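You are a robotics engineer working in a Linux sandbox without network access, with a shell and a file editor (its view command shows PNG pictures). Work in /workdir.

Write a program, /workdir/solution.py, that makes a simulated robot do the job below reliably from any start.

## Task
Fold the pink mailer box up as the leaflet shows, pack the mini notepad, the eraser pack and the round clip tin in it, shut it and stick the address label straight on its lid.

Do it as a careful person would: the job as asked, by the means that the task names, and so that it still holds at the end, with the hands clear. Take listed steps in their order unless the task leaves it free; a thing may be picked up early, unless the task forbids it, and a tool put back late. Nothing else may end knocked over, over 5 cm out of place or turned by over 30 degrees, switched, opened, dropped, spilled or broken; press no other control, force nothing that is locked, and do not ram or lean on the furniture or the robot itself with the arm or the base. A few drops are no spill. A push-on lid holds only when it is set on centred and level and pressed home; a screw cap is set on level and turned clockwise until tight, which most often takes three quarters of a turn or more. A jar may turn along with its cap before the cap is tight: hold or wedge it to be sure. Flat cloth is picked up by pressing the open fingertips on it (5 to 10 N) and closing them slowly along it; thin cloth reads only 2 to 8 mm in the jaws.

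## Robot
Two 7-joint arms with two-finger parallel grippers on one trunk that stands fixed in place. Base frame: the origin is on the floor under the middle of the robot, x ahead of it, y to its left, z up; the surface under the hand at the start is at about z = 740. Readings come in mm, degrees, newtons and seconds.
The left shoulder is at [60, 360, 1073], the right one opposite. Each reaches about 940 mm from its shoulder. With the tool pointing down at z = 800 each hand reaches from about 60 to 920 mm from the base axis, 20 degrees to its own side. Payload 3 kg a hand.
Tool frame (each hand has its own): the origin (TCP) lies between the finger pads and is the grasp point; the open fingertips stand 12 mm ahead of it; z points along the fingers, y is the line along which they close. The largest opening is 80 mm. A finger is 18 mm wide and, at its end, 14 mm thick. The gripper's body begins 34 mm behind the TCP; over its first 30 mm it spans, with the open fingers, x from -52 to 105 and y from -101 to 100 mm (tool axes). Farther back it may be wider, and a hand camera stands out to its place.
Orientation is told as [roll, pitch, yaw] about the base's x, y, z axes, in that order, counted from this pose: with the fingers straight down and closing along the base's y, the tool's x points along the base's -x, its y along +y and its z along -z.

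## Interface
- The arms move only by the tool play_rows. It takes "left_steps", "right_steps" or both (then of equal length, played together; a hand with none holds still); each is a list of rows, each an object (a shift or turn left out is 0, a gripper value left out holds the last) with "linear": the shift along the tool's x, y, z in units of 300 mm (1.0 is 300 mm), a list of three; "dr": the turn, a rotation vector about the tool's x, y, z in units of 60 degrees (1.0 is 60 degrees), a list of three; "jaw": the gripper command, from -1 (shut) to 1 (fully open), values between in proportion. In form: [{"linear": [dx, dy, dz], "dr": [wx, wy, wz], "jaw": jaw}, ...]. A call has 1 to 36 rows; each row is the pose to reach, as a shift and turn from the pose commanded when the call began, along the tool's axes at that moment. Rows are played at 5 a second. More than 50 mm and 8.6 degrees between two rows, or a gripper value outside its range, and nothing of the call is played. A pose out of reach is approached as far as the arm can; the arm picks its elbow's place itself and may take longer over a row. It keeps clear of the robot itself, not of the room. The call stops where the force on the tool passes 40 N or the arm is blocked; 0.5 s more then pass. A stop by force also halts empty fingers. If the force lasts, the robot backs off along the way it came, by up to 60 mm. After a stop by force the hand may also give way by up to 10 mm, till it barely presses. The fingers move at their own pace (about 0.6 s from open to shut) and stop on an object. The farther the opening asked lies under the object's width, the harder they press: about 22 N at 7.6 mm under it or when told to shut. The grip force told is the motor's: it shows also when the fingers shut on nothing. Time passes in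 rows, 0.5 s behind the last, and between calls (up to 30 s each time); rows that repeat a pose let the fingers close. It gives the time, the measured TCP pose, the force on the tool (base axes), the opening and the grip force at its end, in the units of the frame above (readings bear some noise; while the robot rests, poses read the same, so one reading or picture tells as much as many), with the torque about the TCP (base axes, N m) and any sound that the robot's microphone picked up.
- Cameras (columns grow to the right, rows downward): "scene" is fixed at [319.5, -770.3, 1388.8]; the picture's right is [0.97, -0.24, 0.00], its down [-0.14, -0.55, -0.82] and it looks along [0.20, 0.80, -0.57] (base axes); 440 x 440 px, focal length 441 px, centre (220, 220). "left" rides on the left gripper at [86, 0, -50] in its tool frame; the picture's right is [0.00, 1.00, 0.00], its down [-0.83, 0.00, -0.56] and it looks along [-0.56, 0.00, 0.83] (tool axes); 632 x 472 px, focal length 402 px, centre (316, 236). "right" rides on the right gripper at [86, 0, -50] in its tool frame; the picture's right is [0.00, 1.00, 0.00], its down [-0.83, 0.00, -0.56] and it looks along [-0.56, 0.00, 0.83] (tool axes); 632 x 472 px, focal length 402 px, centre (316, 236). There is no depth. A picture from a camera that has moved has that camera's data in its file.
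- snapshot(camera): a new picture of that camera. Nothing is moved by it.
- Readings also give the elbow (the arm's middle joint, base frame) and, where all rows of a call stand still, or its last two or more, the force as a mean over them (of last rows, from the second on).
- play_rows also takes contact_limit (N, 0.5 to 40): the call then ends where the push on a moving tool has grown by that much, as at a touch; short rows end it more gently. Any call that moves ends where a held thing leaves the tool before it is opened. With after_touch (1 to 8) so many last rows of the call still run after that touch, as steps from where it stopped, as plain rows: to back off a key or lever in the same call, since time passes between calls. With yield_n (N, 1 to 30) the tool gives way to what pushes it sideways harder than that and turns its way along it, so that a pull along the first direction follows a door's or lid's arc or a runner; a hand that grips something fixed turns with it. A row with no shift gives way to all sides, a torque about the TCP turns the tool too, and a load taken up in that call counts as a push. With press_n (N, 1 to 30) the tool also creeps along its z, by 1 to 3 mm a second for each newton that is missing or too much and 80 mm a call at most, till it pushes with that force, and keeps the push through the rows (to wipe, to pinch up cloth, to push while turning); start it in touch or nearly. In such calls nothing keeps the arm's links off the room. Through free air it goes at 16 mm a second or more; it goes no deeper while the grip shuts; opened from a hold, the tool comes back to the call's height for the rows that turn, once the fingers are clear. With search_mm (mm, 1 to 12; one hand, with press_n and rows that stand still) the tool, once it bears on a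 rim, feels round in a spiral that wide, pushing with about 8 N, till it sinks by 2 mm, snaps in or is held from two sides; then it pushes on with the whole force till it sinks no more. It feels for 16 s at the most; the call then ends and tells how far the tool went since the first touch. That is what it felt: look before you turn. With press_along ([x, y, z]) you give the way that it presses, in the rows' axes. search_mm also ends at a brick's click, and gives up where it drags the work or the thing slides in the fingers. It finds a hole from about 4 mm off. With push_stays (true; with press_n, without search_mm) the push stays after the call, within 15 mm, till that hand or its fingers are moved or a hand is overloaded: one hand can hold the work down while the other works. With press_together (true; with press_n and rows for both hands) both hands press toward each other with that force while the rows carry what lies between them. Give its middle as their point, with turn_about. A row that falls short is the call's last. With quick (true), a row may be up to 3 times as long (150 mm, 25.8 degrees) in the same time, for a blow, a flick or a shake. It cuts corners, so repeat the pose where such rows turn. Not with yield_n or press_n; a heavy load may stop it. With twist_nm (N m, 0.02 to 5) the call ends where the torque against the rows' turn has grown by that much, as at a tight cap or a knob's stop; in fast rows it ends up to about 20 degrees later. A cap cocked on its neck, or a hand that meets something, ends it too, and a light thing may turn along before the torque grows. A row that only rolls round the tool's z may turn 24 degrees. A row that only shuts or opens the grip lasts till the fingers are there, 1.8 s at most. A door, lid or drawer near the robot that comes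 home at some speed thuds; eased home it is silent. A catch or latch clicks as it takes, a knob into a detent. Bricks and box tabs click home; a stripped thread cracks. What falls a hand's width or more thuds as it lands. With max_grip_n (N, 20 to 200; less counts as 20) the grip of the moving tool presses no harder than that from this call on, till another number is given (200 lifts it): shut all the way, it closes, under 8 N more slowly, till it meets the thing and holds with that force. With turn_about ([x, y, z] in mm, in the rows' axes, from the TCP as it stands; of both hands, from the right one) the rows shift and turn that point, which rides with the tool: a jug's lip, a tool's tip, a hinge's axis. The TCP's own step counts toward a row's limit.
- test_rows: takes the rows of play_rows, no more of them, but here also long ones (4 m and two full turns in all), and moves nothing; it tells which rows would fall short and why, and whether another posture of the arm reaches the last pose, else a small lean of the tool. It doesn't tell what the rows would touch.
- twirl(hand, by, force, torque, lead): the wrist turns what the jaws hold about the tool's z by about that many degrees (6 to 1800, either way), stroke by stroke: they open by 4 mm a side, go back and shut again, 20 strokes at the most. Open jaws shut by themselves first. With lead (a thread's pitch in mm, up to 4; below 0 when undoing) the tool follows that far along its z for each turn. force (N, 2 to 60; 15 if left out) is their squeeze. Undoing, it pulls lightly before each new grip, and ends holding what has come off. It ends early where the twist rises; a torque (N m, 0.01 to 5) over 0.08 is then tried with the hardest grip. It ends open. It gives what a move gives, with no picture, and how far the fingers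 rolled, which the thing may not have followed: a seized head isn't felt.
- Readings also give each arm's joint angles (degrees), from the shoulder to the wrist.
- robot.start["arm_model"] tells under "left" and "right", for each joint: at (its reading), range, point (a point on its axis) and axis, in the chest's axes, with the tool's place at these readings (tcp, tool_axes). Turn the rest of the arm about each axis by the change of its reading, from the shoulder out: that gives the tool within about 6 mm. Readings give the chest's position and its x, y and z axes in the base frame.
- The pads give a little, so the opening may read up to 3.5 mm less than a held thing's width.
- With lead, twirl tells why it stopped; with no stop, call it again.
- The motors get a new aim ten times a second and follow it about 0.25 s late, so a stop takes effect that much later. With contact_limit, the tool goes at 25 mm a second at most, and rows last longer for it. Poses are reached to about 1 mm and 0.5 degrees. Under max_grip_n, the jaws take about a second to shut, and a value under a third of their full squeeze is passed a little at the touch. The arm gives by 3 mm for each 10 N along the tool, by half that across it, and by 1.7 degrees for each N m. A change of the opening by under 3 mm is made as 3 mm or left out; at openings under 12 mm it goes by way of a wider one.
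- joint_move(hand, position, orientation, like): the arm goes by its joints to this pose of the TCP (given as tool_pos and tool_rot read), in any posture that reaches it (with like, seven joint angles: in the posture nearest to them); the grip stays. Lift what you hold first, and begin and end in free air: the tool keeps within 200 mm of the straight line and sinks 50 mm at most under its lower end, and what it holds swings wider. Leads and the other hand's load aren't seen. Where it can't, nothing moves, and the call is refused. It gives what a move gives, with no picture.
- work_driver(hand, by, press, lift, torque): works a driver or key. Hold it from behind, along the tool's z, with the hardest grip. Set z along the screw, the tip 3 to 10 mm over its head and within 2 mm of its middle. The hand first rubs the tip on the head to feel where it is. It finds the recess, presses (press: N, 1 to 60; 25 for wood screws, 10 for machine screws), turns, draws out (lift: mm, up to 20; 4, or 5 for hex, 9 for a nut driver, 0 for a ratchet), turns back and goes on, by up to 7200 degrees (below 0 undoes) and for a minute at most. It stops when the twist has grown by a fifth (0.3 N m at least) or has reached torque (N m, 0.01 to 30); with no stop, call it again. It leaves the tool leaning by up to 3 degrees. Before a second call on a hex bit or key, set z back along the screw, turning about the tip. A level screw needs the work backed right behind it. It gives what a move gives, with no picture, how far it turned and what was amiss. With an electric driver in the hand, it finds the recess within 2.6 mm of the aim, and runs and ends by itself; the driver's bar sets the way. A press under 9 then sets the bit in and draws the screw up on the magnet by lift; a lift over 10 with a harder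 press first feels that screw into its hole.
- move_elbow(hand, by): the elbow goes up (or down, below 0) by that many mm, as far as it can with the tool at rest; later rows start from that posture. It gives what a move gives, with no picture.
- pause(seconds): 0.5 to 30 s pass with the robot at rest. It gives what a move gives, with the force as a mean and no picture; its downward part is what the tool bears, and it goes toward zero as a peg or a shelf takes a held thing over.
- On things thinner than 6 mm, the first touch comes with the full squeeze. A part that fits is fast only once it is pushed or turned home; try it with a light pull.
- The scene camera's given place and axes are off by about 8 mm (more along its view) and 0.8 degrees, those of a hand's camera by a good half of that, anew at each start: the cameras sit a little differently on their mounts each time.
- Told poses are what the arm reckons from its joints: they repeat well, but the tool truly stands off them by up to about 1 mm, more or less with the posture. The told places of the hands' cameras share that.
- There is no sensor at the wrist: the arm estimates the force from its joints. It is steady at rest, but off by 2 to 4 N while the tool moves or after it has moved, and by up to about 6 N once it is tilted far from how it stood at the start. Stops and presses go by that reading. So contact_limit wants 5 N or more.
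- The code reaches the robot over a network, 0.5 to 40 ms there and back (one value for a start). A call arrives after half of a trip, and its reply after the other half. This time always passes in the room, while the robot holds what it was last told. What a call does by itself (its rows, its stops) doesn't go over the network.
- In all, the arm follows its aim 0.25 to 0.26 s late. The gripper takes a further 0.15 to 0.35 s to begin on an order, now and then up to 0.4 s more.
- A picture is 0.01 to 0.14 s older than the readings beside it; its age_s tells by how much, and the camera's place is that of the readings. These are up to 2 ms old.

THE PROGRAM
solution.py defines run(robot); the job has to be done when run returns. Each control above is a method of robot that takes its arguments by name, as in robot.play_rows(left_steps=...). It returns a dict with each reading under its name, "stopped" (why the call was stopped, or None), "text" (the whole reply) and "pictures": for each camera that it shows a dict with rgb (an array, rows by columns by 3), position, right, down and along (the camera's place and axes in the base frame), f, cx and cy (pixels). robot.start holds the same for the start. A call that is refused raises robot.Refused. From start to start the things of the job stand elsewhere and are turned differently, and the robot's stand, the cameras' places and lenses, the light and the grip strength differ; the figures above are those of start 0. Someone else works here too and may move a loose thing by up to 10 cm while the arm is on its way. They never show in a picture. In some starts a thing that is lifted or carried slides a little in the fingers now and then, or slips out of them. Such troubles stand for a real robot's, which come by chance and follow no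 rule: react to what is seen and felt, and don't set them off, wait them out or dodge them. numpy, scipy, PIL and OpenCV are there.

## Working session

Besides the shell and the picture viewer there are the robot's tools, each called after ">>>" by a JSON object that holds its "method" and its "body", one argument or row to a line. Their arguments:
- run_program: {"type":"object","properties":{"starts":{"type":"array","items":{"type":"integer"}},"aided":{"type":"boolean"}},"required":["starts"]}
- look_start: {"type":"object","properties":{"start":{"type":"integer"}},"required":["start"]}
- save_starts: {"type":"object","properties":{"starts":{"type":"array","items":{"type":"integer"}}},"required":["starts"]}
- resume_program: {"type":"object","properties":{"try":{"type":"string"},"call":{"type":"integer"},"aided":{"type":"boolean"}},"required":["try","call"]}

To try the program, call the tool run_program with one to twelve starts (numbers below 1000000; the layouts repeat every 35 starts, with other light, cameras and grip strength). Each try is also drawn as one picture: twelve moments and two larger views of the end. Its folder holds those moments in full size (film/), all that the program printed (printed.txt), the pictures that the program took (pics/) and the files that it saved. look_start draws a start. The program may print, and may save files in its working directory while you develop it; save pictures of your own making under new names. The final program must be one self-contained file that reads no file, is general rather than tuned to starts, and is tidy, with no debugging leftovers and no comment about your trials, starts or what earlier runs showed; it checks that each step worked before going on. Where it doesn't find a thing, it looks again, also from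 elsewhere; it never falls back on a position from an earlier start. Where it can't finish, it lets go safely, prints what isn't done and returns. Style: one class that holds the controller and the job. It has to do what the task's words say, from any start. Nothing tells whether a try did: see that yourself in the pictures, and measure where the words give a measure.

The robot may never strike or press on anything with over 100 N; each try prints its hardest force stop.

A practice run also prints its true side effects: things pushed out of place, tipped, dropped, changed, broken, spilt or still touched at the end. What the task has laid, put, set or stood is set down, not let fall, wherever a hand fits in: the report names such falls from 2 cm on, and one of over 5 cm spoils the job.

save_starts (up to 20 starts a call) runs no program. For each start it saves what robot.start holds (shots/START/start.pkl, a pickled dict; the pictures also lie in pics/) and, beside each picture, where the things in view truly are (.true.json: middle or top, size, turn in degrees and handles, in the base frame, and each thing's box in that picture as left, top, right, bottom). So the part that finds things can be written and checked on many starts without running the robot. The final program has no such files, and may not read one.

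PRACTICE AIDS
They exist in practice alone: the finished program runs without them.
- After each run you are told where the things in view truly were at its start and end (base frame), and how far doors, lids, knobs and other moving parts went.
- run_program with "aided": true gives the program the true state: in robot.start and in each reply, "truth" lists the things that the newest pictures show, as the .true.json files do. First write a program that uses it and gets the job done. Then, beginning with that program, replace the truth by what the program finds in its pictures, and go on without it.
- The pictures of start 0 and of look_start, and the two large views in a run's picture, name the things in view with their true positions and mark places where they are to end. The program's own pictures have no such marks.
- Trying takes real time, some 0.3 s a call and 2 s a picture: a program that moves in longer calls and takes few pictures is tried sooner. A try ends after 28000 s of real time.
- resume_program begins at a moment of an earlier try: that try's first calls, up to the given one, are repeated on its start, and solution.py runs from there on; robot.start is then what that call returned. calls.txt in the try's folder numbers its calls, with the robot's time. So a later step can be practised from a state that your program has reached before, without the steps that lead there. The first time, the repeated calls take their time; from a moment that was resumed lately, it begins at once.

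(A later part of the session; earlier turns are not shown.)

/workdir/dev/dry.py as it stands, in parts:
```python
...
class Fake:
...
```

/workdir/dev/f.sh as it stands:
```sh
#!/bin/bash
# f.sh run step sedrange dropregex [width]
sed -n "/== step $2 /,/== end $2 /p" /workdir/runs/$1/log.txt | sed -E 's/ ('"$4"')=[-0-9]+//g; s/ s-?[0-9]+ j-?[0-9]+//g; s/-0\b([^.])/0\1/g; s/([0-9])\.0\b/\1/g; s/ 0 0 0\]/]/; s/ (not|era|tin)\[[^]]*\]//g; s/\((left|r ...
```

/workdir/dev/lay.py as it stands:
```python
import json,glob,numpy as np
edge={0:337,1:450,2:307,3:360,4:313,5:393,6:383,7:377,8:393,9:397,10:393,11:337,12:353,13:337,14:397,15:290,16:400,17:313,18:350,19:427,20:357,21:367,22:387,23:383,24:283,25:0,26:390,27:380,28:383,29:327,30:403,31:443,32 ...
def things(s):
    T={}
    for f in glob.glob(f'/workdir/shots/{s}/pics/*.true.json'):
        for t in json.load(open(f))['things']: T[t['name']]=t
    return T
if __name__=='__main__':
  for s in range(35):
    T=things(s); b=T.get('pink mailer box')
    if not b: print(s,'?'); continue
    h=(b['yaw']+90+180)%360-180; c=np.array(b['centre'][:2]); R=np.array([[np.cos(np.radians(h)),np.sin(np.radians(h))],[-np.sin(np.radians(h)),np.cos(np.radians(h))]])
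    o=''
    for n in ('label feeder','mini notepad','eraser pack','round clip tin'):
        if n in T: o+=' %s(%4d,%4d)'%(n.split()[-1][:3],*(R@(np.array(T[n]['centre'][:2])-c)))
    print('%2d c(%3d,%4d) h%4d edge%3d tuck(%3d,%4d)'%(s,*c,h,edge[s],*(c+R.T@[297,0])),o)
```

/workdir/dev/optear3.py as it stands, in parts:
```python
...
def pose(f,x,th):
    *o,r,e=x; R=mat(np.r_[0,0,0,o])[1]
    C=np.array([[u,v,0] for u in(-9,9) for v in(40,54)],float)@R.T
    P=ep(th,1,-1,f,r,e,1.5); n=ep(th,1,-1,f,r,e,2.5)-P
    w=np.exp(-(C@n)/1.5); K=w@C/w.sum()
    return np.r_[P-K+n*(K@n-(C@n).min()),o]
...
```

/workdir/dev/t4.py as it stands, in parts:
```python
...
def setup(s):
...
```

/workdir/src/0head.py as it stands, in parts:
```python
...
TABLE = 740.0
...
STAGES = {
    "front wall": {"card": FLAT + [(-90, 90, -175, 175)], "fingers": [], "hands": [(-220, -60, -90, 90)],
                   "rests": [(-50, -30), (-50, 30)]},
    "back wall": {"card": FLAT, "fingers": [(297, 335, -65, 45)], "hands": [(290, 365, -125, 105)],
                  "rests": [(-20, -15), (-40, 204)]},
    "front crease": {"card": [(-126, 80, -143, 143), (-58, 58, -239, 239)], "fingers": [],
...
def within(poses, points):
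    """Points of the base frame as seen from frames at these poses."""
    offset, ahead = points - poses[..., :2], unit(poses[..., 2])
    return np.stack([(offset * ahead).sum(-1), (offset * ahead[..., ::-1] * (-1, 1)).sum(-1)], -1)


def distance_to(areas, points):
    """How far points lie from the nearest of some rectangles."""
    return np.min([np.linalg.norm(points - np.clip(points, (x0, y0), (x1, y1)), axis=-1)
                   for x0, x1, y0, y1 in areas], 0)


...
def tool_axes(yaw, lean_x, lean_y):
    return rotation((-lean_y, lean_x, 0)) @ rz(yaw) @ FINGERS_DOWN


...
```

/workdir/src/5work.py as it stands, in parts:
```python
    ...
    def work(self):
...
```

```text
truly, at the start (base frame, mm): pink mailer box middle [485.0, -124.0, 741.0], turned -83.0 degrees; mini notepad middle [496.0, 203.0, 748.0], turned -99.0 degrees; pink mailer box inside top [489.0, -123.0, 743.0], turned -83.0 degrees; eraser pack middle [607.0, 85.0, 748.0], turned 178.0 degrees; round clip tin middle [615.0, 170.0, 748.0], turned 17.0 degrees; address label middle [404.0, -464.0, 815.0], turned -64.0 degrees; pink mailer box right back ear middle [587.0, -228.0, 741.0], turned to 0.0 degrees (shut 90.0, open 0.0); pink mailer box right wall top middle [504.0, -289.0, 741.0], turned to 0.0 degrees (shut 90.0, open 0.0); pink mailer box right lid wing middle [677.0, -210.0, 741.0], turned to 0.0 degrees (shut 90.0, open 0.0); pink mailer box right inner wall middle [509.0, -326.0, 741.0], turned to 0.0 degrees (shut 90.0, open 0.0); pink mailer box right outer wall middle [500.0, -251.0, 741.0], turned to -0.0 degrees (shut 90.0, open 0.0); label feeder middle [443.0, -445.0, 777.0], turned -64.0 degrees; pink mailer box left inner wall middle [462.0, 78.0, 741.0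], turned to 0.0 degrees (shut 90.0, open 0.0); pink mailer box back wall middle [576.0, -113.0, 741.0], turned to -0.0 degrees (shut 90.0, open 0.0); pink mailer box lid middle [664.0, -103.0, 741.0], turned to -0.0 degrees (shut 90.0, open 0.0); pink mailer box left lid wing middle [652.0, 4.0, 741.0], turned to 0.0 degrees (shut 90.0, open 0.0)
truly, at the end (base frame, mm): address label middle [535.0, -132.0, 810.0], turned -91.0 degrees; pink mailer box right wall top middle [528.0, -203.0, 811.0], turned to 88.2 degrees (shut 90.0, open 0.0); pink mailer box right lid wing middle [530.0, -189.0, 783.0], turned to 103.0 degrees (shut 90.0, open 0.0); pink mailer box right outer wall middle [528.0, -206.0, 776.0], turned to 89.6 degrees (shut 90.0, open 0.0); pink mailer box right inner wall middle [528.0, -199.0, 777.0], turned to 91.2 degrees (shut 90.0, open 0.0); pink mailer box lid middle [531.0, -113.0, 808.0], turned to 91.5 degrees (shut 90.0, open 0.0); pink mailer box left wall top middle [533.0, -23.0, 811.0], turned to 85.0 degrees (shut 90.0, open 0.0); pink mailer box front wall middle [474.0, -111.0, 776.0], turned to 89.4 degrees (shut 90.0, open 0.0); pink mailer box tuck flap middle [477.0, -111.0, 775.0], turned to 88.1 degrees (shut 90.0, open 0.0); pink mailer box left outer wall middle [533.0, -19.0, 776.0], turned to 89.6 degrees (shut 90.0, open 0.0); pink mailer box left lid wing middle [534.0, -34.0, 783.0], turned to 97.3 degrees (shut 90.0, open 0.0); pink mailer box left inner wall middle [533.0, -27.0, 777.0], turned to 94.3 degrees (shut 90.0, open 0.0); pink mailer box back wall middle [586.0, -114.0, 776.0], turned to 90.9 degrees (shut 90.0, open 0.0); label feeder middle [442.0, -446.0, 777.0], turned -64.0 degrees; leaflet middle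 [876.0, -34.0, 873.0], turned -86.0 degrees
truly, parts that move: pink mailer box right back ear turns from 90 (shut) to 0 (open) degrees: 0 at the start, -43.8 to 155.9 on the way, 89.5 at the end; pink mailer box right wall top turns from 90 (shut) to 0 (open) degrees: 0 at the start, 0 to 90.1 on the way, 88.2 at the end; pink mailer box right lid wing turns from 90 (shut) to 0 (open) degrees: 0 at the start, -0.3 to 172 on the way, 103 at the end; pink mailer box right inner wall turns from 90 (shut) to 0 (open) degrees: 0 at the start, 0 to 140.5 on the way, 91.2 at the end; pink mailer box right outer wall turns from 90 (shut) to 0 (open) degrees: -0 at the start, -1.3 to 90.4 on the way, 89.6 at the end; pink mailer box left inner wall turns from 90 (shut) to 0 (open) degrees: 0 at the start, -0.2 to 140.5 on the way, 94.3 at the end; pink mailer box back wall turns from 90 (shut) to 0 (open) degrees: -0 at the start, -0.1 to 153.3 on the way, 90.9 at the end; pink mailer box lid turns from 90 (shut) to 0 (open) degrees: -0 at the start, -2.3 to 91.5 on the way, 91.5 at the end
18 survey [485 -123 6.5] [0 293 -90 -301] [403 -464 26]
  ! touch_table 1056 row 9 (right hand): the force on the tool passed its limit at 40 N (the readings are from after the stop)
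raise the front wall: stopped in row 9 (right hand): the force on the tool passed its limit at 40 N (the readings are from after the stop); the commanded pose is now the measured one
  ! back_off 1502 row 1 (right hand): the force on the tool passed its limit at 40 N (the readings are from after the stop)
  ! fold_lid_flaps 1338 row 8 (right hand): the held thing left the tool
  ! fold_lid_flaps 1339 row 3 (right hand): the held thing left the tool
end t=1230 step 18

start 32: the program ran to its end; ended at 1149 s after 539 calls; force stops 0; side effects: mini notepad was let fall 2 cm into its place; picture: runs/088_start32/film.png
truly, at the start (base frame, mm): pink mailer box middle [571.0, -13.0, 741.0], turned -105.0 degrees; mini notepad middle [865.0, 240.0, 748.0], turned 6.0 degrees; pink mailer box inside top [574.0, -14.0, 743.0], turned -105.0 degrees; eraser pack middle [724.0, 326.0, 748.0], turned 47.0 degrees; round clip tin middle [551.0, 314.0, 748.0], turned -68.0 degrees; address label middle [534.0, -371.0, 815.0], turned -57.0 degrees; pink mailer box right back ear middle [626.0, -148.0, 741.0], turned to 0.0 degrees (shut 90.0, open 0.0); pink mailer box left front ear middle [515.0, 122.0, 741.0], turned to -0.0 degrees (shut 90.0, open 0.0); pink mailer box right lid wing middle [716.0, -165.0, 741.0], turned to 0.0 degrees (shut 90.0, open 0.0); pink mailer box left inner wall middle [625.0, 183.0, 741.0], turned to 0.0 degrees (shut 90.0, open 0.0); pink mailer box right outer wall middle [537.0, -136.0, 741.0], turned to -0.0 degrees (shut 90.0, open 0.0); pink mailer box left wall top middle [615.0, 147.0, 741.0], turned to 0.0 degrees (shut 90.0, open 0.0); pink mailer box back wall middle [658.0, -37.0, 741.0], turned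 to -0.0 degrees (shut 90.0, open 0.0); pink mailer box right wall top middle [526.0, -173.0, 741.0], turned to 0.0 degrees (shut 90.0, open 0.0); pink mailer box lid middle [745.0, -61.0, 741.0], turned to -0.0 degrees (shut 90.0, open 0.0); pink mailer box left outer wall middle [605.0, 111.0, 741.0], turned to -0.0 degrees (shut 90.0, open 0.0)
truly, at the end (base frame, mm): address label middle [554.0, 6.0, 810.0], turned -90.0 degrees; pink mailer box left wall top middle [544.0, 117.0, 810.0], turned to 92.4 degrees (shut 90.0, open 0.0); pink mailer box right wall top middle [545.0, -64.0, 811.0], turned to 87.8 degrees (shut 90.0, open 0.0); pink mailer box left lid wing middle [546.0, 104.0, 783.0], turned to 98.7 degrees (shut 90.0, open 0.0); pink mailer box left outer wall middle [544.0, 120.0, 776.0], turned to 89.6 degrees (shut 90.0, open 0.0); pink mailer box right outer wall middle [545.0, -67.0, 776.0], turned to 89.6 degrees (shut 90.0, open 0.0); pink mailer box right lid wing middle [546.0, -50.0, 783.0], turned to 103.1 degrees (shut 90.0, open 0.0); pink mailer box left inner wall middle [544.0, 113.0, 776.0], turned to 87.0 degrees (shut 90.0, open 0.0); pink mailer box right inner wall middle [545.0, -60.0, 777.0], turned to 91.6 degrees (shut 90.0, open 0.0); pink mailer box lid middle [545.0, 26.0, 808.0], turned to 91.5 degrees (shut 90.0, open 0.0); pink mailer box front wall middle [488.0, 26.0, 776.0], turned to 89.4 degrees (shut 90.0, open 0.0); pink mailer box tuck flap middle [491.0, 26.0, 775.0], turned to 88.1 degrees (shut 90.0, open 0.0); label feeder middle [570.0, -347.0, 777.0], turned -57.0 degrees; pink mailer box back wall middle [601.0, 26.0, 776.0], turned to 90.9 degrees (shut 90.0, open 0.0)
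truly, parts that move: pink mailer box right back ear turns from 90 (shut) to 0 (open) degrees: 0 at the start, -43.3 to 152.6 on the way, 89.5 at the end; pink mailer box left front ear turns from 90 (shut) to 0 (open) degrees: -0 at the start, -44.2 to 151.7 on the way, 89.5 at the end; pink mailer box right lid wing turns from 90 (shut) to 0 (open) degrees: 0 at the start, 0 to 172 on the way, 103.1 at the end; pink mailer box left inner wall turns from 90 (shut) to 0 (open) degrees: 0 at the start, -0.2 to 140 on the way, 87 at the end; pink mailer box right outer wall turns from 90 (shut) to 0 (open) degrees: -0 at the start, -0.1 to 90.4 on the way, 89.6 at the end; pink mailer box left wall top turns from 90 (shut) to 0 (open) degrees: 0 at the start, -0.5 to 94.5 on the way, 92.4 at the end; pink mailer box back wall turns from 90 (shut) to 0 (open) degrees: -0 at the start, -0 to 153.1 on the way, 90.9 at the end; pink mailer box right wall top turns from 90 (shut) to 0 (open) degrees: 0 at the start, -0.2 to 89.2 on the way, 87.8 at the end
18 survey [571 -12.5 -15.3] [0 443 -90 -403] [535 -371 33]
  ! fold_side_wall 1256 row 5 (right hand): the held thing left the tool
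  ! latch 1276 row 7 (right hand): the held thing left the tool
  ! press_ridge_home 1292 row 5 (right hand): the held thing left the tool
  ! latch 1276 row 6 (left hand): the held thing left the tool
  ! press_ridge_home 1291 row 3 (left hand): the held thing left the tool
  ! press_ridge_home 1292 row 5 (left hand): the held thing left the tool
  ! pick_up 959 row 3 (left hand): the held thing left the tool
  ! fold_lid_flaps 1339 row 4 (right hand): the held thing left the tool
end t=1148 step 18

start 24: the program ran to its end; ended at 592 s after 307 calls; force stops 4, the hardest at 40 N; side effects: none; picture: runs/088_start24/film.png
truly, at the start (base frame, mm): pink mailer box middle [543.0, -48.0, 741.0], turned 40.0 degrees; mini notepad middle [353.0, 287.0, 748.0], turned -81.0 degrees; pink mailer box inside top [540.0, -45.0, 743.0], turned 40.0 degrees; eraser pack middle [637.0, 267.0, 748.0], turned -80.0 degrees; round clip tin middle [475.0, 289.0, 748.0], turned -154.0 degrees; address label middle [389.0, -393.0, 815.0], turned -50.0 degrees; pink mailer box left front ear middle [513.0, -191.0, 741.0], turned to -0.0 degrees (shut 90.0, open 0.0); pink mailer box left outer wall middle [445.0, -131.0, 741.0], turned to -0.0 degrees (shut 90.0, open 0.0); pink mailer box left wall top middle [417.0, -156.0, 741.0], turned to 0.0 degrees (shut 90.0, open 0.0); pink mailer box front wall middle [602.0, -117.0, 741.0], turned to 0.0 degrees (shut 90.0, open 0.0); pink mailer box left inner wall middle [388.0, -180.0, 741.0], turned to 0.0 degrees (shut 90.0, open 0.0); pink mailer box left back ear middle [397.0, -55.0, 741.0], turned to 0.0 degrees (shut 90.0, open 0.0); label feeder middle [422.0, -365.0, 777.0], turned -50.0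 degrees; pink mailer box back wall middle [484.0, 21.0, 741.0], turned to -0.0 degrees (shut 90.0, open 0.0); pink mailer box right lid wing middle [508.0, 159.0, 741.0], turned to 0.0 degrees (shut 90.0, open 0.0); pink mailer box tuck flap middle [371.0, 155.0, 741.0], turned to -0.0 degrees (shut 90.0, open 0.0)
truly, at the end (base frame, mm): pink mailer box middle [548.0, -65.0, 741.0], turned -73.0 degrees; mini notepad middle [353.0, 287.0, 748.0], turned -81.0 degrees; pink mailer box inside top [552.0, -64.0, 743.0], turned -73.0 degrees; eraser pack middle [637.0, 267.0, 748.0], turned -80.0 degrees; round clip tin middle [475.0, 289.0, 748.0], turned -154.0 degrees; address label middle [389.0, -393.0, 815.0], turned -50.0 degrees; pink mailer box right lid wing middle [651.0, -146.0, 864.0], turned to 0.1 degrees (shut 90.0, open 0.0); label feeder middle [422.0, -365.0, 777.0], turned -50.0 degrees; pink mailer box right front ear middle [520.0, -194.0, 774.0], turned to -18.4 degrees (shut 90.0, open 0.0); pink mailer box right inner wall middle [609.0, -259.0, 742.0], turned to -0.0 degrees (shut 90.0, open 0.0); pink mailer box right wall top middle [598.0, -224.0, 742.0], turned to 0.1 degrees (shut 90.0, open 0.0); pink mailer box left lid wing middle [587.0, 59.0, 864.0], turned to 0.0 degrees (shut 90.0, open 0.0); yellow drawer frame middle [520.0, -540.0, 763.0], turned -90.0 degrees; pink mailer box tuck flap middle [627.0, -41.0, 949.0], turned to 1.1 degrees (shut 90.0, open 0.0); pink mailer box right outer wall middle [587.0, -188.0, 741.0], turned to -0.0 degrees (shut 90.0, open 0.0); pink mailer box right back ear middle [649.0, -153.0, 773.0], turned to -19.0 degrees (shut 90.0, open 0.0)
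truly, parts that move: pink mailer box left front ear turns from 90 (shut) to 0 (open) degrees: -0 at the start, -45.6 to -0 on the way, -19.4 at the end; pink mailer box left outer wall turns from 90 (shut) to 0 (open) degrees: -0 at the start, -0 to 0.3 on the way, -0 at the end; pink mailer box left wall top turns from 90 (shut) to 0 (open) degrees: 0 at the start, -0.5 to 0.5 on the way, 0.5 at the end; pink mailer box front wall turns from 90 (shut) to 0 (open) degrees: 0 at the start, 0 to 153 on the way, 88 at the end; pink mailer box left inner wall turns from 90 (shut) to 0 (open) degrees: 0 at the start, -0.2 to 0.6 on the way, 0.4 at the end; pink mailer box left back ear turns from 90 (shut) to 0 (open) degrees: 0 at the start, -47.8 to 0.6 on the way, -20.3 at the end; pink mailer box back wall turns from 90 (shut) to 0 (open) degrees: -0 at the start, -0 to 153.5 on the way, 80.2 at the end; pink mailer box right lid wing turns from 90 (shut) to 0 (open) degrees: 0 at the start, 0 to 0.1 on the way, 0.1 at the end
18 survey [542 -48 130] [0 293 -90 -403] [389 -392 40]
  ! fold_ear 1184 row 16 (right hand): the force on the tool passed its limit at 40 N (the readings are from after the stop)
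fold the right front ear: stopped in row 16 (right hand): the force on the tool passed its limit at 40 N (the readings are from after the stop); the commanded pose is now the measured one
  ! fold_ear 1184 row 16 (right hand): the force on the tool passed its limit at 40 N (the readings are from after the stop)
fold the right front ear: stopped in row 16 (right hand): the force on the tool passed its limit at 40 N (the readings are from after the stop); the commanded pose is now the measured one
  ! fold_ear 1184 row 16 (right hand): the force on the tool passed its limit at 40 N (the readings are from after the stop)
fold the right front ear: stopped in row 16 (right hand): the force on the tool passed its limit at 40 N (the readings are from after the stop); the commanded pose is now the measured one
  ! fold_ear 1184 row 16 (right hand): the force on the tool passed its limit at 40 N (the readings are from after the stop)
fold the right front ear: stopped in row 16 (right hand): the force on the tool passed its limit at 40 N (the readings are from after the stop); the commanded pose is now the measured one
  step 6 fold the right front ear tries 4
Not done: fold the right front ear
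end t=592 step 6

start 2: the program ran to its end; ended at 1491 s after 1112 calls; force stops 2, the hardest at 40 N; side effects: none; picture: runs/088_start2/film.png
truly, at the start (base frame, mm): pink mailer box middle [468.0, 29.0, 741.0], turned -83.0 degrees; mini notepad middle [643.0, 296.0, 748.0], turned -14.0 degrees; pink mailer box inside top [472.0, 29.0, 743.0], turned -83.0 degrees; eraser pack middle [541.0, 234.0, 748.0], turned -27.0 degrees; round clip tin middle [554.0, 346.0, 748.0], turned -68.0 degrees; address label middle [381.0, -371.0, 815.0], turned -106.0 degrees; pink mailer box right back ear middle [571.0, -75.0, 741.0], turned to 0.0 degrees (shut 90.0, open 0.0); pink mailer box right outer wall middle [483.0, -98.0, 741.0], turned to -0.0 degrees (shut 90.0, open 0.0); pink mailer box right wall top middle [488.0, -136.0, 741.0], turned to 0.0 degrees (shut 90.0, open 0.0); pink mailer box right inner wall middle [492.0, -173.0, 741.0], turned to 0.0 degrees (shut 90.0, open 0.0); pink mailer box right lid wing middle [660.0, -56.0, 741.0], turned to 0.0 degrees (shut 90.0, open 0.0); pink mailer box back wall middle [558.0, 40.0, 741.0], turned to -0.0 degrees (shut 90.0, open 0.0); pink mailer box right front ear middle [393.0, -97.0, 741.0], turned to -0.0 degrees (shut 90.0, open 0.0); pink mailer box lid middle [647.0, 50.0, 741.0], turned to -0.0 degrees (shut 90.0, open 0.0); pink mailer box front wall middle [378.0, 18.0, 741.0], turned to 0.0 degrees (shut 90.0, open 0.0); pink mailer box tuck flap middle [732.0, 61.0, 741.0], turned to -0.0 degrees (shut 90.0, open 0.0)
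truly, at the end (base frame, mm): address label middle [365.0, -334.0, 778.0], turned -107.0 degrees; label feeder middle [426.0, -381.0, 777.0], turned -107.0 degrees; purple drawer frame middle [395.0, -540.0, 763.0], turned -90.0 degrees; pink mailer box left wall top middle [544.0, 21.0, 810.0], turned to 92.0 degrees (shut 90.0, open 0.0); pink mailer box right wall top middle [528.0, -159.0, 811.0], turned to 88.8 degrees (shut 90.0, open 0.0); yellow drawer frame middle [520.0, -540.0, 763.0], turned -90.0 degrees; pink mailer box left outer wall middle [545.0, 24.0, 776.0], turned to 89.6 degrees (shut 90.0, open 0.0); pink mailer box right outer wall middle [527.0, -162.0, 776.0], turned to 89.6 degrees (shut 90.0, open 0.0); pink mailer box left lid wing middle [544.0, 9.0, 785.0], turned to 98.3 degrees (shut 90.0, open 0.0); pink mailer box right inner wall middle [528.0, -155.0, 777.0], turned to 90.6 degrees (shut 90.0, open 0.0); pink drawer frame middle [395.0, -645.0, 763.0], turned -90.0 degrees; pink mailer box lid middle [536.0, -69.0, 810.0], turned to 89.4 degrees (shut 90.0, open 0.0); pink mailer box tuck flap middle [482.0, -64.0, 779.0], turned to 90.3 degrees (shut 90.0, open 0.0); pink mailer box front wall middle [479.0, -64.0, 776.0], turned to 89.2 degrees (shut 90.0, open 0.0); pink mailer box back wall middle [592.0, -74.0, 776.0], turned to 91.1 degrees (shut 90.0, open 0.0); leaflet middle [886.0, 78.0, 873.0], turned -88.0 degrees
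truly, parts that move: pink mailer box right back ear turns from 90 (shut) to 0 (open) degrees: 0 at the start, -44.5 to 154.7 on the way, 89.5 at the end; pink mailer box right outer wall turns from 90 (shut) to 0 (open) degrees: -0 at the start, -0.1 to 90.4 on the way, 89.6 at the end; pink mailer box right wall top turns from 90 (shut) to 0 (open) degrees: 0 at the start, -0.2 to 90.3 on the way, 88.8 at the end; pink mailer box right inner wall turns from 90 (shut) to 0 (open) degrees: 0 at the start, -0.1 to 140.6 on the way, 90.6 at the end; pink mailer box right lid wing turns from 90 (shut) to 0 (open) degrees: 0 at the start, 0 to 172 on the way, 103.1 at the end; pink mailer box back wall turns from 90 (shut) to 0 (open) degrees: -0 at the start, -0 to 153.3 on the way, 91.1 at the end; pink mailer box right front ear turns from 90 (shut) to 0 (open) degrees: -0 at the start, -41.9 to 153.6 on the way, 89.5 at the end; pink mailer box lid turns from 90 (shut) to 0 (open) degrees: -0 at the start, -3.2 to 89.4 on the way, 89.4 at the end
 arm would meet the robot's body; short by 8.0 mm and 0.0 degrees)
  ! stick_label 1388 right hand out of reach, approached as far as the arm can: row 1 (row 1: the arm would meet the robot's body; short by 8.0 mm and 0.0 degrees)
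  ! stick_label 1388 right hand out of reach, approached as far as the arm can: row 1 (row 1: the arm would meet the robot's body; short by 8.0 mm and 0.0 degrees)
  ! stick_label 1388 right hand out of reach, approached as far as the arm can: row 1 (row 1: the arm would meet the robot's body; short by 8.0 mm and 0.0 degrees)
  ! stick_label 1388 right hand out of reach, approached as far as the arm can: row 1 (row 1: the arm would meet the robot's body; short by 8.0 mm and 0.0 degrees)
  ! stick_label 1388 right hand out of reach, approached as far as the arm can: row 1 (row 1: the arm would meet the robot's body; short by 8.0 mm and 0.0 degrees)
  ! stick_label 1388 right hand out of reach, approached as far as the arm can: row 1 (row 1: the arm would meet the robot's body; short by 8.0 mm and 0.0 degrees)
  ! stick_label 1388 right hand out of reach, approached as far as the arm can: row 1 (row 1: the arm would meet the robot's body; short by 8.0 mm and 0.0 degrees)
  ! stick_label 1388 right hand out of reach, approached as far as the arm can: row 1 (row 1: the arm would meet the robot's body; short by 8.0 mm and 0.0 degrees)
  ! stick_label 1388 right hand out of reach, approached as far as the arm can: row 1 (row 1: the arm would meet the robot's body; short by 8.0 mm and 0.0 degrees)
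  step 18 stick the label on tries 2
iterencode_dict(o, _current_indent_level)
    yield from chunks
    yield from chunks
    yield from chunks
    yield from chunks
    yield buf + _floatstr(value)
                ~~~~~~~~~^^^^^^^
RecursionError: maximum recursion depth exceeded

end t=1491 step 18

start 9: the program ran to its end; ended at 1221 s after 596 calls; force stops 3, the hardest at 41 N; side effects: none; picture: runs/088_start9/film.png
truly, at the start (base frame, mm): pink mailer box middle [622.0, -51.0, 741.0], turned -27.0 degrees; mini notepad middle [458.0, 173.0, 748.0], turned 57.0 degrees; pink mailer box inside top [623.0, -47.0, 743.0], turned -27.0 degrees; eraser pack middle [820.0, 278.0, 748.0], turned 12.0 degrees; round clip tin middle [523.0, 284.0, 748.0], turned 108.0 degrees; address label middle [662.0, -371.0, 815.0], turned -127.0 degrees; pink mailer box left front ear middle [478.0, -79.0, 741.0], turned to -0.0 degrees (shut 90.0, open 0.0); pink mailer box front wall middle [581.0, -132.0, 741.0], turned to 0.0 degrees (shut 90.0, open 0.0); pink mailer box left outer wall middle [508.0, 7.0, 741.0], turned to -0.0 degrees (shut 90.0, open 0.0); pink mailer box left lid wing middle [607.0, 159.0, 741.0], turned to 0.0 degrees (shut 90.0, open 0.0); pink mailer box left wall top middle [474.0, 24.0, 741.0], turned to 0.0 degrees (shut 90.0, open 0.0); pink mailer box left back ear middle [560.0, 81.0, 741.0], turned to 0.0 degrees (shut 90.0, open 0.0); pink mailer box left inner wall middle [441.0, 41.0, 741.0], turned to 0.0 degrees (shut 90.0, open 0.0); pink mailer box right front ear middle [684.0, -183.0, 741.0], turned to -0.0 degrees (shut 90.0, open 0.0); pink mailer box back wall middle [663.0, 30.0, 741.0],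 turned to -0.0 degrees (shut 90.0, open 0.0); pink mailer box right outer wall middle [736.0, -109.0, 741.0], turned to -0.0 degrees (shut 90.0, open 0.0)
truly, at the end (base frame, mm): address label middle [553.0, -49.0, 810.0], turned -98.0 degrees; pink mailer box left wall top middle [565.0, 64.0, 810.0], turned to 92.3 degrees (shut 90.0, open 0.0); pink mailer box right wall top middle [540.0, -115.0, 811.0], turned to 87.7 degrees (shut 90.0, open 0.0); pink mailer box left lid wing middle [565.0, 52.0, 783.0], turned to 98.3 degrees (shut 90.0, open 0.0); pink mailer box left outer wall middle [565.0, 67.0, 776.0], turned to 89.6 degrees (shut 90.0, open 0.0); pink mailer box right outer wall middle [539.0, -118.0, 776.0], turned to 89.6 degrees (shut 90.0, open 0.0); pink mailer box right lid wing middle [543.0, -101.0, 783.0], turned to 103.0 degrees (shut 90.0, open 0.0); pink mailer box left inner wall middle [564.0, 60.0, 776.0], turned to 87.1 degrees (shut 90.0, open 0.0); pink mailer box right inner wall middle [540.0, -111.0, 777.0], turned to 91.7 degrees (shut 90.0, open 0.0); pink mailer box lid middle [553.0, -25.0, 808.0], turned to 91.5 degrees (shut 90.0, open 0.0); pink mailer box front wall middle [496.0, -17.0, 776.0], turned to 89.4 degrees (shut 90.0, open 0.0); pink mailer box tuck flap middle [499.0, -18.0, 775.0], turned to 88.1 degrees (shut 90.0, open 0.0); pink mailer box back wall middle [608.0, -33.0, 776.0], turned to 90.9 degrees (shut 90.0, open 0.0); label feeder middle [697.0, -397.0, 777.0], turned -127.0 degrees
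truly, parts that move: pink mailer box left front ear turns from 90 (shut) to 0 (open) degrees: -0 at the start, -43.2 to 152 on the way, 89.5 at the end; pink mailer box front wall turns from 90 (shut) to 0 (open) degrees: 0 at the start, 0 to 152.4 on the way, 89.4 at the end; pink mailer box left outer wall turns from 90 (shut) to 0 (open) degrees: -0 at the start, -0.4 to 90.4 on the way, 89.6 at the end; pink mailer box left lid wing turns from 90 (shut) to 0 (open) degrees: 0 at the start, 0 to 172 on the way, 98.3 at the end; pink mailer box left wall top turns from 90 (shut) to 0 (open) degrees: 0 at the start, -0.6 to 94.5 on the way, 92.3 at the end; pink mailer box left back ear turns from 90 (shut) to 0 (open) degrees: 0 at the start, -47.5 to 149.1 on the way, 89.5 at the end; pink mailer box left inner wall turns from 90 (shut) to 0 (open) degrees: 0 at the start, -0.2 to 140.7 on the way, 87.1 at the end; pink mailer box right front ear turns from 90 (shut) to 0 (open) degrees: -0 at the start, -40 to 153.2 on the way, 89.5 at the end
18 survey [622 -50 63] [0.5 395 -90 -346] [665 -370 -37]
  ! raise_lid 1080 left hand out of reach, approached as far as the arm can: row 11 (row 11: the arm would meet the other arm; short by 4.0 mm and 1.0 degrees)
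  ! raise_lid 1081 row 4 (left hand): the force on the tool passed its limit at 40 N (the readings are from after the stop)
raise the lid: stopped in row 4 (left hand): the force on the tool passed its limit at 40 N (the readings are from after the stop); the commanded pose is now the measured one
  ! back_off 1503 left hand out of reach, approached as far as the arm can: row 1 (row 1: the arm would meet the other arm; short by 22.0 mm and 0.0 degrees)
  ! back_off 1503 left hand out of reach, approached as far as the arm can: row 1 (row 1: the arm would meet the other arm; short by 22.0 mm and 0.0 degrees)
  ! raise_lid 1080 left hand out of reach, approached as far as the arm can: row 11 (row 11: the arm would meet the other arm; short by 7.0 mm and 2.0 degrees)
  ! raise_lid 1081 row 4 (left hand): the force on the tool passed its limit at 40 N (the readings are from after the stop)
raise the lid: stopped in row 4 (left hand): the force on the tool passed its limit at 40 N (the readings are from after the stop); the commanded pose is now the measured one
  ! back_off 1503 left hand out of reach, approached as far as the arm can: row 1 (row 1: the arm would meet the other arm; short by 22.0 mm and 0.0 degrees)
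  ! back_off 1503 left hand out of reach, approached as far as the arm can: row 1 (row 1: the arm would meet the other arm; short by 22.0 mm and 0.0 degrees)
  ! raise_lid 1080 left hand out of reach, approached as far as the arm can: row 11 (row 11: the arm would meet the other arm; short by 8.0 mm and 2.0 degrees)
  step 3 raise the lid tries 3
  ! fold_side_wall 1245 row 5 (left hand): the force on the tool passed its limit at 41 N (the readings are from after the stop)
fold the left wall: stopped in row 5 (left hand): the force on the tool passed its limit at 41 N (the readings are from after the stop); the commanded pose is now the measured one
  step 11 fold the left wall tries 2
  ! pack 1008 row 4 (left hand): the held thing left the tool
pack the eraser pack: stopped in row 4 (left hand): the held thing left the tool; the commanded pose is now the measured one
  step 14 pack the eraser pack tries 2
  ! fold_lid_flaps 1339 row 4 (right hand): the held thing left the tool
end t=1220 step 18

start 13: the program ran to its end; ended at 1043 s after 492 calls; force stops 1, the hardest at 40 N; side effects: order label is still touched; picture: runs/088_start13/film.png
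truly, at the start (base frame, mm): pink mailer box middle [487.0, -73.0, 741.0], turned -109.0 degrees; mini notepad middle [689.0, 95.0, 748.0], turned -141.0 degrees; pink mailer box inside top [491.0, -74.0, 743.0], turned -109.0 degrees; eraser pack middle [711.0, 227.0, 748.0], turned 167.0 degrees; round clip tin middle [424.0, 213.0, 748.0], turned -21.0 degrees; address label middle [444.0, -475.0, 815.0], turned -110.0 degrees; pink mailer box left inner wall middle [552.0, 120.0, 741.0], turned to 0.0 degrees (shut 90.0, open 0.0); pink mailer box left wall top middle [540.0, 84.0, 741.0], turned to 0.0 degrees (shut 90.0, open 0.0); pink mailer box right inner wall middle [421.0, -265.0, 741.0], turned to 0.0 degrees (shut 90.0, open 0.0); pink mailer box right back ear middle [535.0, -211.0, 741.0], turned to 0.0 degrees (shut 90.0, open 0.0); pink mailer box right wall top middle [433.0, -230.0, 741.0], turned to 0.0 degrees (shut 90.0, open 0.0); pink mailer box right outer wall middle [446.0, -194.0, 741.0], turned to -0.0 degrees (shut 90.0, open 0.0); pink mailer box left outer wall middle [528.0, 48.0, 741.0], turned to -0.0 degrees (shut 90.0, open 0.0); label feeder middle [485.0, -490.0, 777.0], turned -110.0 degrees; pink mailer box right lid wing middle [623.0, -233.0, 741.0], turned to 0.0 degrees (shut 90.0, open 0.0); pink mailer box left front ear middle [439.0, 65.0, 741.0], turned to -0.0 degrees (shut 90.0, open 0.0)
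truly, at the end (base frame, mm): address label middle [404.0, -267.0, 1049.0], turned -129.0 degrees; pink mailer box left wall top middle [526.0, 76.0, 811.0], turned to 87.2 degrees (shut 90.0, open 0.0); pink mailer box right wall top middle [529.0, -104.0, 811.0], turned to 90.3 degrees (shut 90.0, open 0.0); pink mailer box left outer wall middle [526.0, 80.0, 776.0], turned to 89.6 degrees (shut 90.0, open 0.0); pink mailer box left lid wing middle [527.0, 64.0, 785.0], turned to 99.1 degrees (shut 90.0, open 0.0); pink mailer box right outer wall middle [529.0, -108.0, 776.0], turned to 89.6 degrees (shut 90.0, open 0.0); pink mailer box right lid wing middle [529.0, -90.0, 785.0], turned to 103.1 degrees (shut 90.0, open 0.0); pink mailer box left inner wall middle [526.0, 72.0, 777.0], turned to 92.2 degrees (shut 90.0, open 0.0); pink mailer box right inner wall middle [529.0, -100.0, 777.0], turned to 89.1 degrees (shut 90.0, open 0.0); label feeder middle [485.0, -489.0, 777.0], turned -110.0 degrees; pink mailer box lid middle [528.0, -14.0, 810.0], turned to 89.4 degrees (shut 90.0, open 0.0); pink mailer box tuck flap middle [473.0, -15.0, 779.0], turned to 90.3 degrees (shut 90.0, open 0.0); pink mailer box front wall middle [470.0, -15.0, 776.0], turned to 89.2 degrees (shut 90.0, open 0.0); pink mailer box back wall middle [583.0, -13.0, 776.0], turned to 91.1 degrees (shut 90.0, open 0.0)
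truly, parts that move: pink mailer box left inner wall turns from 90 (shut) to 0 (open) degrees: 0 at the start, -0.2 to 140.5 on the way, 92.2 at the end; pink mailer box left wall top turns from 90 (shut) to 0 (open) degrees: 0 at the start, -0.6 to 90.4 on the way, 87.2 at the end; pink mailer box right inner wall turns from 90 (shut) to 0 (open) degrees: 0 at the start, 0 to 140.8 on the way, 89.1 at the end; pink mailer box right back ear turns from 90 (shut) to 0 (open) degrees: 0 at the start, -43.9 to 153.9 on the way, 89.5 at the end; pink mailer box right wall top turns from 90 (shut) to 0 (open) degrees: 0 at the start, -0.1 to 91.3 on the way, 90.3 at the end; pink mailer box right outer wall turns from 90 (shut) to 0 (open) degrees: -0 at the start, -0 to 90.4 on the way, 89.6 at the end; pink mailer box left outer wall turns from 90 (shut) to 0 (open) degrees: -0 at the start, -0.1 to 90.4 on the way, 89.6 at the end; pink mailer box right lid wing turns from 90 (shut) to 0 (open) degrees: 0 at the start, 0 to 172 on the way, 103.1 at the end
18 survey [487 -72 -19.0] [0 344 -90 -301] [443 -475 -20]
  ! latch 1276 row 7 (right hand): the held thing left the tool
  ! press_ridge_home 1292 row 5 (right hand): the held thing left the tool
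  ! press_ridge_home 1291 row 3 (right hand): the held thing left the tool
  ! latch 1276 row 7 (right hand): the held thing left the tool
  ! pinch_wing 1314 row 4 (left hand): the held thing left the tool
  ! fold_lid_flaps 1339 row 5 (right hand): the held thing left the tool
  ! stick_label 1386 row 3 (right hand): the force on the tool passed its limit at 40 N (the readings are from after the stop)
stick the label on: stopped in row 3 (right hand): the force on the tool passed its limit at 40 N (the readings are from after the stop); the commanded pose is now the measured one
end t=1039 step 18
```

```bash
cd /workdir && dev/f.sh 088_start14 1 '1,16p' 'xx' 200; echo; dev/f.sh 088_start24 6 '1,30p' 'f|b|l|lbe|lfe|rbe|lr|lw|liw' 170 | grep -v set_swivel | head -24; sed -n '/def map_table/,$p' src/2vision.py
```

```text
step 1 raise the front wall
f[473 17.3 -15]30 b[473 17.3 -15]1 f[593 17.3 0]13 r[593 17.3 0]1 l[593 17.3 0]1 c[593 17.3 0]1
slide_blank:878 l[80 -158 140 -90 0 0] F[-1 1 -2] w4.2 g0 r[-72 -164 140 180 0.3 -0.3] F[-1 0 -1] w4 g0 box[633 -19 130]
0.99 [634 -19 130] | true box[633 -19 130] | err [1 0 0]
slide_blank:881 l[78 -157 28 -90 0 0] F[0 1 -2] w4.2 g0 r[-72 -163 28 180 0 1] F[-6 2 6] w4 g0 box[633 -19 130] row 5  force on the tool passed its limit at 40 N (the readings are from after the stop)
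back_off:1502 l[78 -157 28 -90 0 0] F[-1 1 0] w79.6 g0 box[633 -19 130]
back_off:1503 l[79 -157 276 -90 0 0] F[-1 0 -2] w79.6 g0 box[633 -19 130]
park:330 l[315 -168 276 -175 0 0] F[-1 -1 -1] w79.6 g0 box[633 -19 130]
back_off:1502 r[-72 -165 30 180 0 -0.6] F[-1 0 0] w80 g0 box[633 -19 130]
back_off:1503 r[-72 -169 275 180 0 -1.1] F[-1 0 -1] w80 g0 box[633 -19 130]
park:330 r[-190 -257 275 85 -0.3 -0.5] F[-1 1 0] w80 g0 box[633 -19 130]
measure:1467 l[217 -100 274 -190 9.8 -1.9] F[-1 0 -2] w79.6 g0 r[-65 -138 274 70 -3.3 -9.2] F[-2 0 -2] w80 g0 box[633 -19 130]
1.00 [632 -18.8 130] f=0 | true box[633 -19 130] | err [-0.6 0 0]
f[472 17.2 -15.1]30 b[472 17.2 -15.1]1 f[592 17.2 0]13 r[592 17.2 0]1 l[592 17.2 0]1 c[592 17.2 0]1
slide_blank:878 l[78 -157 141 -90 0 0] F[1 2 -1] w3.4 g0 r[-72 -164 140 180 0 0] F[-2 1 0] w4.2 g0 box[633 -19 130]
0.99 [634 -18.9 130] | true box[633 -19 130] | err [0.7 0 0]

step 6 fold the right front ear
r[547 -65 17.1]6 l[537 -17.3 -2.9]5 c[537 -17.3 -2.9]1
park:330 r[-73 316 275 -28 0 0] F[1 2 -1] w80.1 g0 box[536 -5 17]
slide_box:902 l[-54 34 110 -90 2 0] F[-2 2 0] w44.1 g0 rfe=-18 box[536 -5 17]
slide_box:903 l[-56 35 47 -90 1.9 0] F[-2 0 0] w44.1 g0 rfe=-18 box[536 -5 17]
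slide_box:904 l[-55 35 47 -90 1.9 0] F[-2 0 0] w2.8 g29 rfe=-18 box[537 -5 17]
slide:840 l[-63 -26 47 -90 1.9 0] F[-2 1 0] w2.8 g29 rfe=-18 box[547 -65 17]
slide_box:907 l[-55 35 47 -90 1.9 0] F[-2 1 1] w44.4 g0 rfe=-18 box[548 -64 17]
slide_box:908 l[-110 130 189 -90 1.8 0] F[-1 0 1] w44.4 g0 box[548 -64 17]
measure:1467 l[-15.9 190 275 -62 -4.3 9.3] F[1 1 -1] w80.1 g0 r[-29 179 275 -58 -5.4 8.9] F[0 1 -2] w80.1 g0 rfe=-18 box[548 -64 17]
0.84 [548 -64 17.8] | true rfe=-18 box[548 -64 17] | err [0 0 0.8]
hold_for:1153 l[-12.6 100 129 0 0.5 0] F[-2 1 0] w75.9 g0 box[548 -64 17]
hold_for:1154 l[-12.9 100 13.4 0 0.5 0] F[-1 1 0] w75.9 g0 box[548 -64 17]
hold_for:1154 l[-12.8 100 3.9 0 0.4 0] F[-2 0 1] w75.9 g0 box[548 -64 17]
hold_for:1154 l[-13 100 3.1] F[-8 7 26] w76.3 g1 box[548 -64 17]
fold_ear:1184 r[-95 163 35 0.4 -17.6 2.6] F[-2 1 0] w80.1 g0 rfe=-18 box[548 -65 17] row 16  force on the tool passed its limit at 40 N (the readings are from after the s
back_off:1502 l[-13 100 3.4] F[-2 1 2] w80.1 g0 rfe=-18 box[548 -64 17]
back_off:1503 l[-12.8 100 274] F[0 0 0] w80.1 g0 rfe=-18 box[548 -64 17]
park:330 l[132 371 276 -63 0.3 0] F[-1 1 1] w80.1 g0 rfe=-18 box[548 -64 17]
back_off:1502 r[-94 163 35 0.3 -17.8 2.7] F[0 2 -1] w80.1 g0 rfe=-18 box[548 -64 17]
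back_off:1503 r[-95 162 275 0 -17.9 2.7] F[0 3 -3] w80.1 g0 rfe=-18 box[548 -64 17]
park:330 r[-77 280 275 -28 0 0] F[0 3 -2] w80.1 g0 rfe=-18 box[548 -64 17]
measure:1467 l[-14.8 189 275 -63 -4.7 9.3] F[-2 0 0] w80.1 g0 r[-32 180 275 -57 -5.5 8.7] F[0 0 -1] w80.1 g0 rfe=-18 box[548 -64 17]
0.82 [549 -64 17.8] rfe=-18 | true rfe=-18 box[548 -64 17] | err [0.5 0 0.8]
    def map_table(self, views):
        """Finds the table's front and left edges, and how far each place is from anything tall."""
        cells = np.insert(np.moveaxis(np.mgrid[0:1200:5, -800:800:5], 0, -1).astype(float), 2, TABLE, 2)
        wood = self.votes(views, ["wood"], cells)
        bare = ndimage.binary_opening(wood > 0.6, iterations=2)
        taken = np.zeros(bare.shape, np.uint8)
        outlines = [place(self.box, panel[3]) for panel in PANELS.values()]
        outlines += [place(pose, rectangle(-45, 45, -35, 35)) for pose in self.things.values()]
        for outline in outlines:
            cv2.fillPoly(taken, [np.round((outline[:, ::-1] + (800, 0)) / 5).astype(np.int32)], 1)
        taken = ndimage.binary_dilation(taken, iterations=3)
        parts = ndimage.label(bare | taken)[0]
        top = parts == parts[int(self.box[0] / 5), int(self.box[1] / 5 + 160)]

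        table = top & ~taken & (wood > 0.5 * self.votes(views, ["wood", "grey"], cells))
        floor = ~top & (self.votes(views, ["grey"], cells) > 0.6)
        rim = cells[table & ndimage.binary_dilation(floor, iterations=2)][:, :2]

        def edge(angle):
            depths = rim @ unit(angle)
            counts = np.histogram(depths, np.arange(-1000, 1000, 3))[0]
            counts = np.convolve(counts, np.ones(3), "same")
            counts[np.arange(-1000, 997, 3) > np.percentile(cells[table][:, :2] @ unit(angle), 5)] = 0
            return counts.max(), -1003 + 3 * counts.argmax()

        angle = max(np.arange(-60, 60.1, 0.5), key=lambda angle: edge(angle)[0] + edge(angle - 90)[0])
        self.edges = [(angle - flip, edge(angle - flip)[1]) for flip in (0, 90)]
        free = ndimage.binary_closing(top | (self.inland(cells[..., :2]) < 12), iterations=2, border_value=1)
        free &= distance_to([(-22, 105, -60, 60)], within(self.label, cells[..., :2])) > 0
        self.clutter = 5 * ndimage.distance_transform_edt(free) - 15 * ndimage.distance_transform_edt(~free)

    def inland(self, points):
        """How far points lie inside the table's front and left edges."""
        return np.minimum(*[points @ unit(angle) - depth for angle, depth in self.edges])

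    def room(self, points):
        """How far points are from the tall things on the table."""
        rows, columns = (points[..., 0] / 5 + 0.5).astype(np.int16), (points[..., 1] / 5 + 160.5).astype(np.int16)
        return self.clutter[rows.clip(0, 239), columns.clip(0, 319)]
```

```bash
cd /workdir && cat dev/dry.py; cat dev/t4.py
```

```text
from vis import *
import t4,arm,time,sys,inspect
LO,HI=np.array(arm.AM['right']['range']).T; GAP=160
def gap(q):
    C=[]
    for h in q:
        p,R,P,A=arm.fk(h,q[h]); C.append(np.concatenate([np.linspace(a,b,7) for a,b in zip([P[1],P[3],P[5],P[6]-110*R[:,2]],[P[3],P[5],P[6]-110*R[:,2],P[6]+30*R[:,2]])]))
    return np.linalg.norm(C[0][:,None]-C[1],axis=2).min()
class Fake:
    class Refused(Exception): pass
    def __init__(s):
        s.start=dict(FakeRobot.start); s.r=dict(s.start); s.t=0; s.psi={'left':0,'right':0}; s.worst={}; s.said=[]
        s.q={h:np.array(s.r[h+'_joint angles']) for h in s.psi}
    def play_rows(s,**k):
        for h in('left','right'):
            if h+'_steps' not in k: continue
            R=Rotation.from_euler('xyz',s.r[h+'_tool_rot'],degrees=True).as_matrix()@FINGERS_DOWN; p=np.array(s.r[h+'_tool_pos']); a=np.zeros(3); b=Rotation.identity()
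            assert len(k[h+'_steps'])<=36
            for row in k[h+'_steps']:
                d=np.array(row['linear'])*300; r=Rotation.from_rotvec(np.array(row['dr'])*60,degrees=True)
                assert np.linalg.norm(d-a)<=50 and (r*b.inv()).magnitude()<np.radians(8.6); a,b=d,r
                if 'jaw' in row: s.r[h+'_width']=max((row['jaw']+1)*40,50 if s.who() in('pick_up',) else 3)
                if KIN: s.q[h],e,_=arm.ik(h,p+R@d,R@r.as_matrix(),s.q[h],it=5); s.note(h,min(e,99),p+R@d,R@r.as_matrix())
            s.r[h+'_tool_pos']=p+R@d; s.r[h+'_tool_rot']=Rotation.from_matrix(R@r.as_matrix()@FINGERS_DOWN).as_euler('xyz',degrees=True)
            s.q[h]=arm.ik(h,p+R@d,R@r.as_matrix(),s.q[h])[0]; s.r[h+'_joint angles']=s.q[h]
            n=len(k[h+'_steps'])
        if KIN:
            d=gap(s.q); key=s.who()+'.gap'
            if d<s.worst.get(key,(GAP,))[0]: s.worst[key]=(d,0)
        s.t+=n/5+.5
        return dict(s.r,text='click as much as was asked',stopped=None)
    def note(s,h,e,p,R):
        if e>8 and s.who() not in s.said and len(s.said)<3: s.said.append(s.who()); print('\n   !',s.who(),h,(p+12*R[:,2]-(0,0,740)).round(),np.round(attitude(R,0)),s.q[h].round(),end='')
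        m=np.minimum(s.q[h]-LO,HI-s.q[h]); w=(-e,m.argmin()+1); key=s.who()+'.'+h[0]
        if w<s.worst.get(key,(-2,)): s.worst[key]=w
    def who(s):
        f=sys._getframe(2)
        while f.f_code.co_name in ('move','go','follow','carry','push','visit','hold_down','rise','reach_to','who','note','play_rows','touch_table'): f=f.f_back
        return f.f_code.co_name
    def joint_move(s,hand,like,**k):
        s.q[hand]=np.array(like); s.psi[hand]=arm.swivel(hand,arm.fk(hand,like)[2]); s.r[hand+'_joint angles']=like; s.t+=2; s.swings=getattr(s,'swings',0)+1; return dict(s.r)
class Dry(MailerJob):
    def snap(s,side): return None
    def fit(s,v,l=None): return 1
    def track_things(s): pass
    def is_packed(s,n): return 1
    def is_labelled(s): return 1
    def find_thing(s,n,v): return s.things[n].copy()
    def find_label(s,v,height=75): return s.label
    def survey(s): pass
    def set_aside(s,n,spot): print(' park',n[:3],spot,end=''); super().set_aside(n,spot)
    def slide(s,h,w): print(' %s%s'%('c' if len(h)>1 else '>',','.join(map(str,w[-1].round().astype(int)))),end=''); super().slide(h,w)
import os; KIN=int(os.environ.get("KIN",1))
rep=lambda f:' '.join('%s:%.0f/%d'%(k.replace('fold_','').replace('_wall',''),*v[:2]) for k,v in f.worst.items())
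for st in map(int,sys.argv[1:]):
    j0,V,sh=t4.setup(st); f=Fake(); j=Dry(f)
    for k in 'box things label edges clutter'.split(): setattr(j,k,getattr(j0,k))
    print(st,j.box,end=''); j.work(); print('\n  t=%.0f'%f.t,rep(f)[:200],flush=True)
from vis import *
from lay import edge
NM={'notepad':'mini notepad','eraser pack':'eraser pack','tin':'round clip tin'}
def setup(s):
    j=MailerJob(FakeRobot); R=sorted(r for r in glob.glob(f'/workdir/runs/*_start*/states.pkl') if int(r.split('start')[1].split('/')[0])%35==s)
    import zlib
    for r in R[::-1]:
        st=pickle.load(open(r,'rb'))
        if 1 in st: j.__dict__.update(pickle.loads(zlib.decompress(st[1]))); return j,0,0
    T=things(s); tr=lambda n:np.r_[T[n]['centre'][:2],wrap(T[n]['yaw']+90)]
    j.box=tr('pink mailer box'); j.things={n:tr(m) for n,m in NM.items()}; j.label=tr('address label'); j.edges=[(0,edge[s] or 337),(-90,-400)]
    cells=np.moveaxis(np.mgrid[0:1200:5,-800:800:5],0,-1).astype(float)
    free=distance_to([(-22,105,-60,60)],within(j.label,cells))>0
    j.clutter=5*ndimage.distance_transform_edt(free)-15*ndimage.distance_transform_edt(~free); return j,0,0
```

```bash
cd /workdir && cat > dev/sweep.py <<'E'
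import os; os.environ['KIN']='0'
import sys; sys.argv=sys.argv[:1]
from dry import *
def boxpts(s0,s1,u0,u1,v0,v1): return np.array([(u,v,-s) for s in (s0,s1) for u in np.linspace(u0,u1,4) for v in np.linspace(v0,v1,5)])
HULL=np.r_[boxpts(46,112,-31,31,-102,102),boxpts(46,112,-54,110,-25,25),boxpts(0,46,-9,9,-54,54)]
rec={}
class Sw(Dry):
    def go_to_stage(s,st): s.box=np.array([560.,0,0])
    def row(s,side,pose):
        P=pose[:3]+HULL@tool_axes(*pose[3:6]).T; P=P[P[:,2]<TABLE+80]
        f=sys._getframe(1)
        while f.f_code.co_name in ('move','go','follow','carry','push','visit','hold_down','rise','reach_to','touch_table','<listcomp>','<dictcomp>','press_edge'): f=f.f_back
        if len(P): rec.setdefault((s.stage,f.f_code.co_name,side),[]).append(np.c_[within(s.box,P[:,:2]),P[:,2]-TABLE])
        return super().row(side,pose)
j0,_,_=t4.setup(3); f=Fake(); j=Sw(f)
for k in 'box things label edges clutter'.split(): setattr(j,k,getattr(j0,k))
j.work()
for (st,fn,side),P in rec.items():
    if fn in('pick_up','pack','stick_label'): continue
    P=np.concatenate(P); d=distance_to(STAGES[st]['card']+STAGES[st]['hands'],P[:,:2]); Q=P[d>5]
    if len(Q):
        cl=ndimage.label(ndimage.binary_dilation(np.histogram2d(Q[:,0],Q[:,1],[np.arange(-500,501,10)]*2)[0]>0,iterations=2))[0]
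        lab=cl[((Q[:,0]+500)//10).astype(int),((Q[:,1]+500)//10).astype(int)]
        print(st,fn,side,*['x%.0f..%.0f y%.0f..%.0f z%.0f d%.0f;'%(q[:,0].min(),q[:,0].max(),q[:,1].min(),q[:,1].max(),q[:,2].min(),d[d>5][lab==k].max()) for k in set(lab) for q in [Q[lab==k]]])
E
python dev/sweep.py
```

```text
Traceback (most recent call last):
  File "/workdir/dev/sweep.py", line 17, in <module>
    j.work()
    ~~~~~~^^
  File "src", line 1566, in work
  File "src", line 1526, in achieve
  File "src", line 1381, in stick_label
  File "src", line 278, in can_reach
AttributeError: 'Fake' object has no attribute 'test_rows'
```

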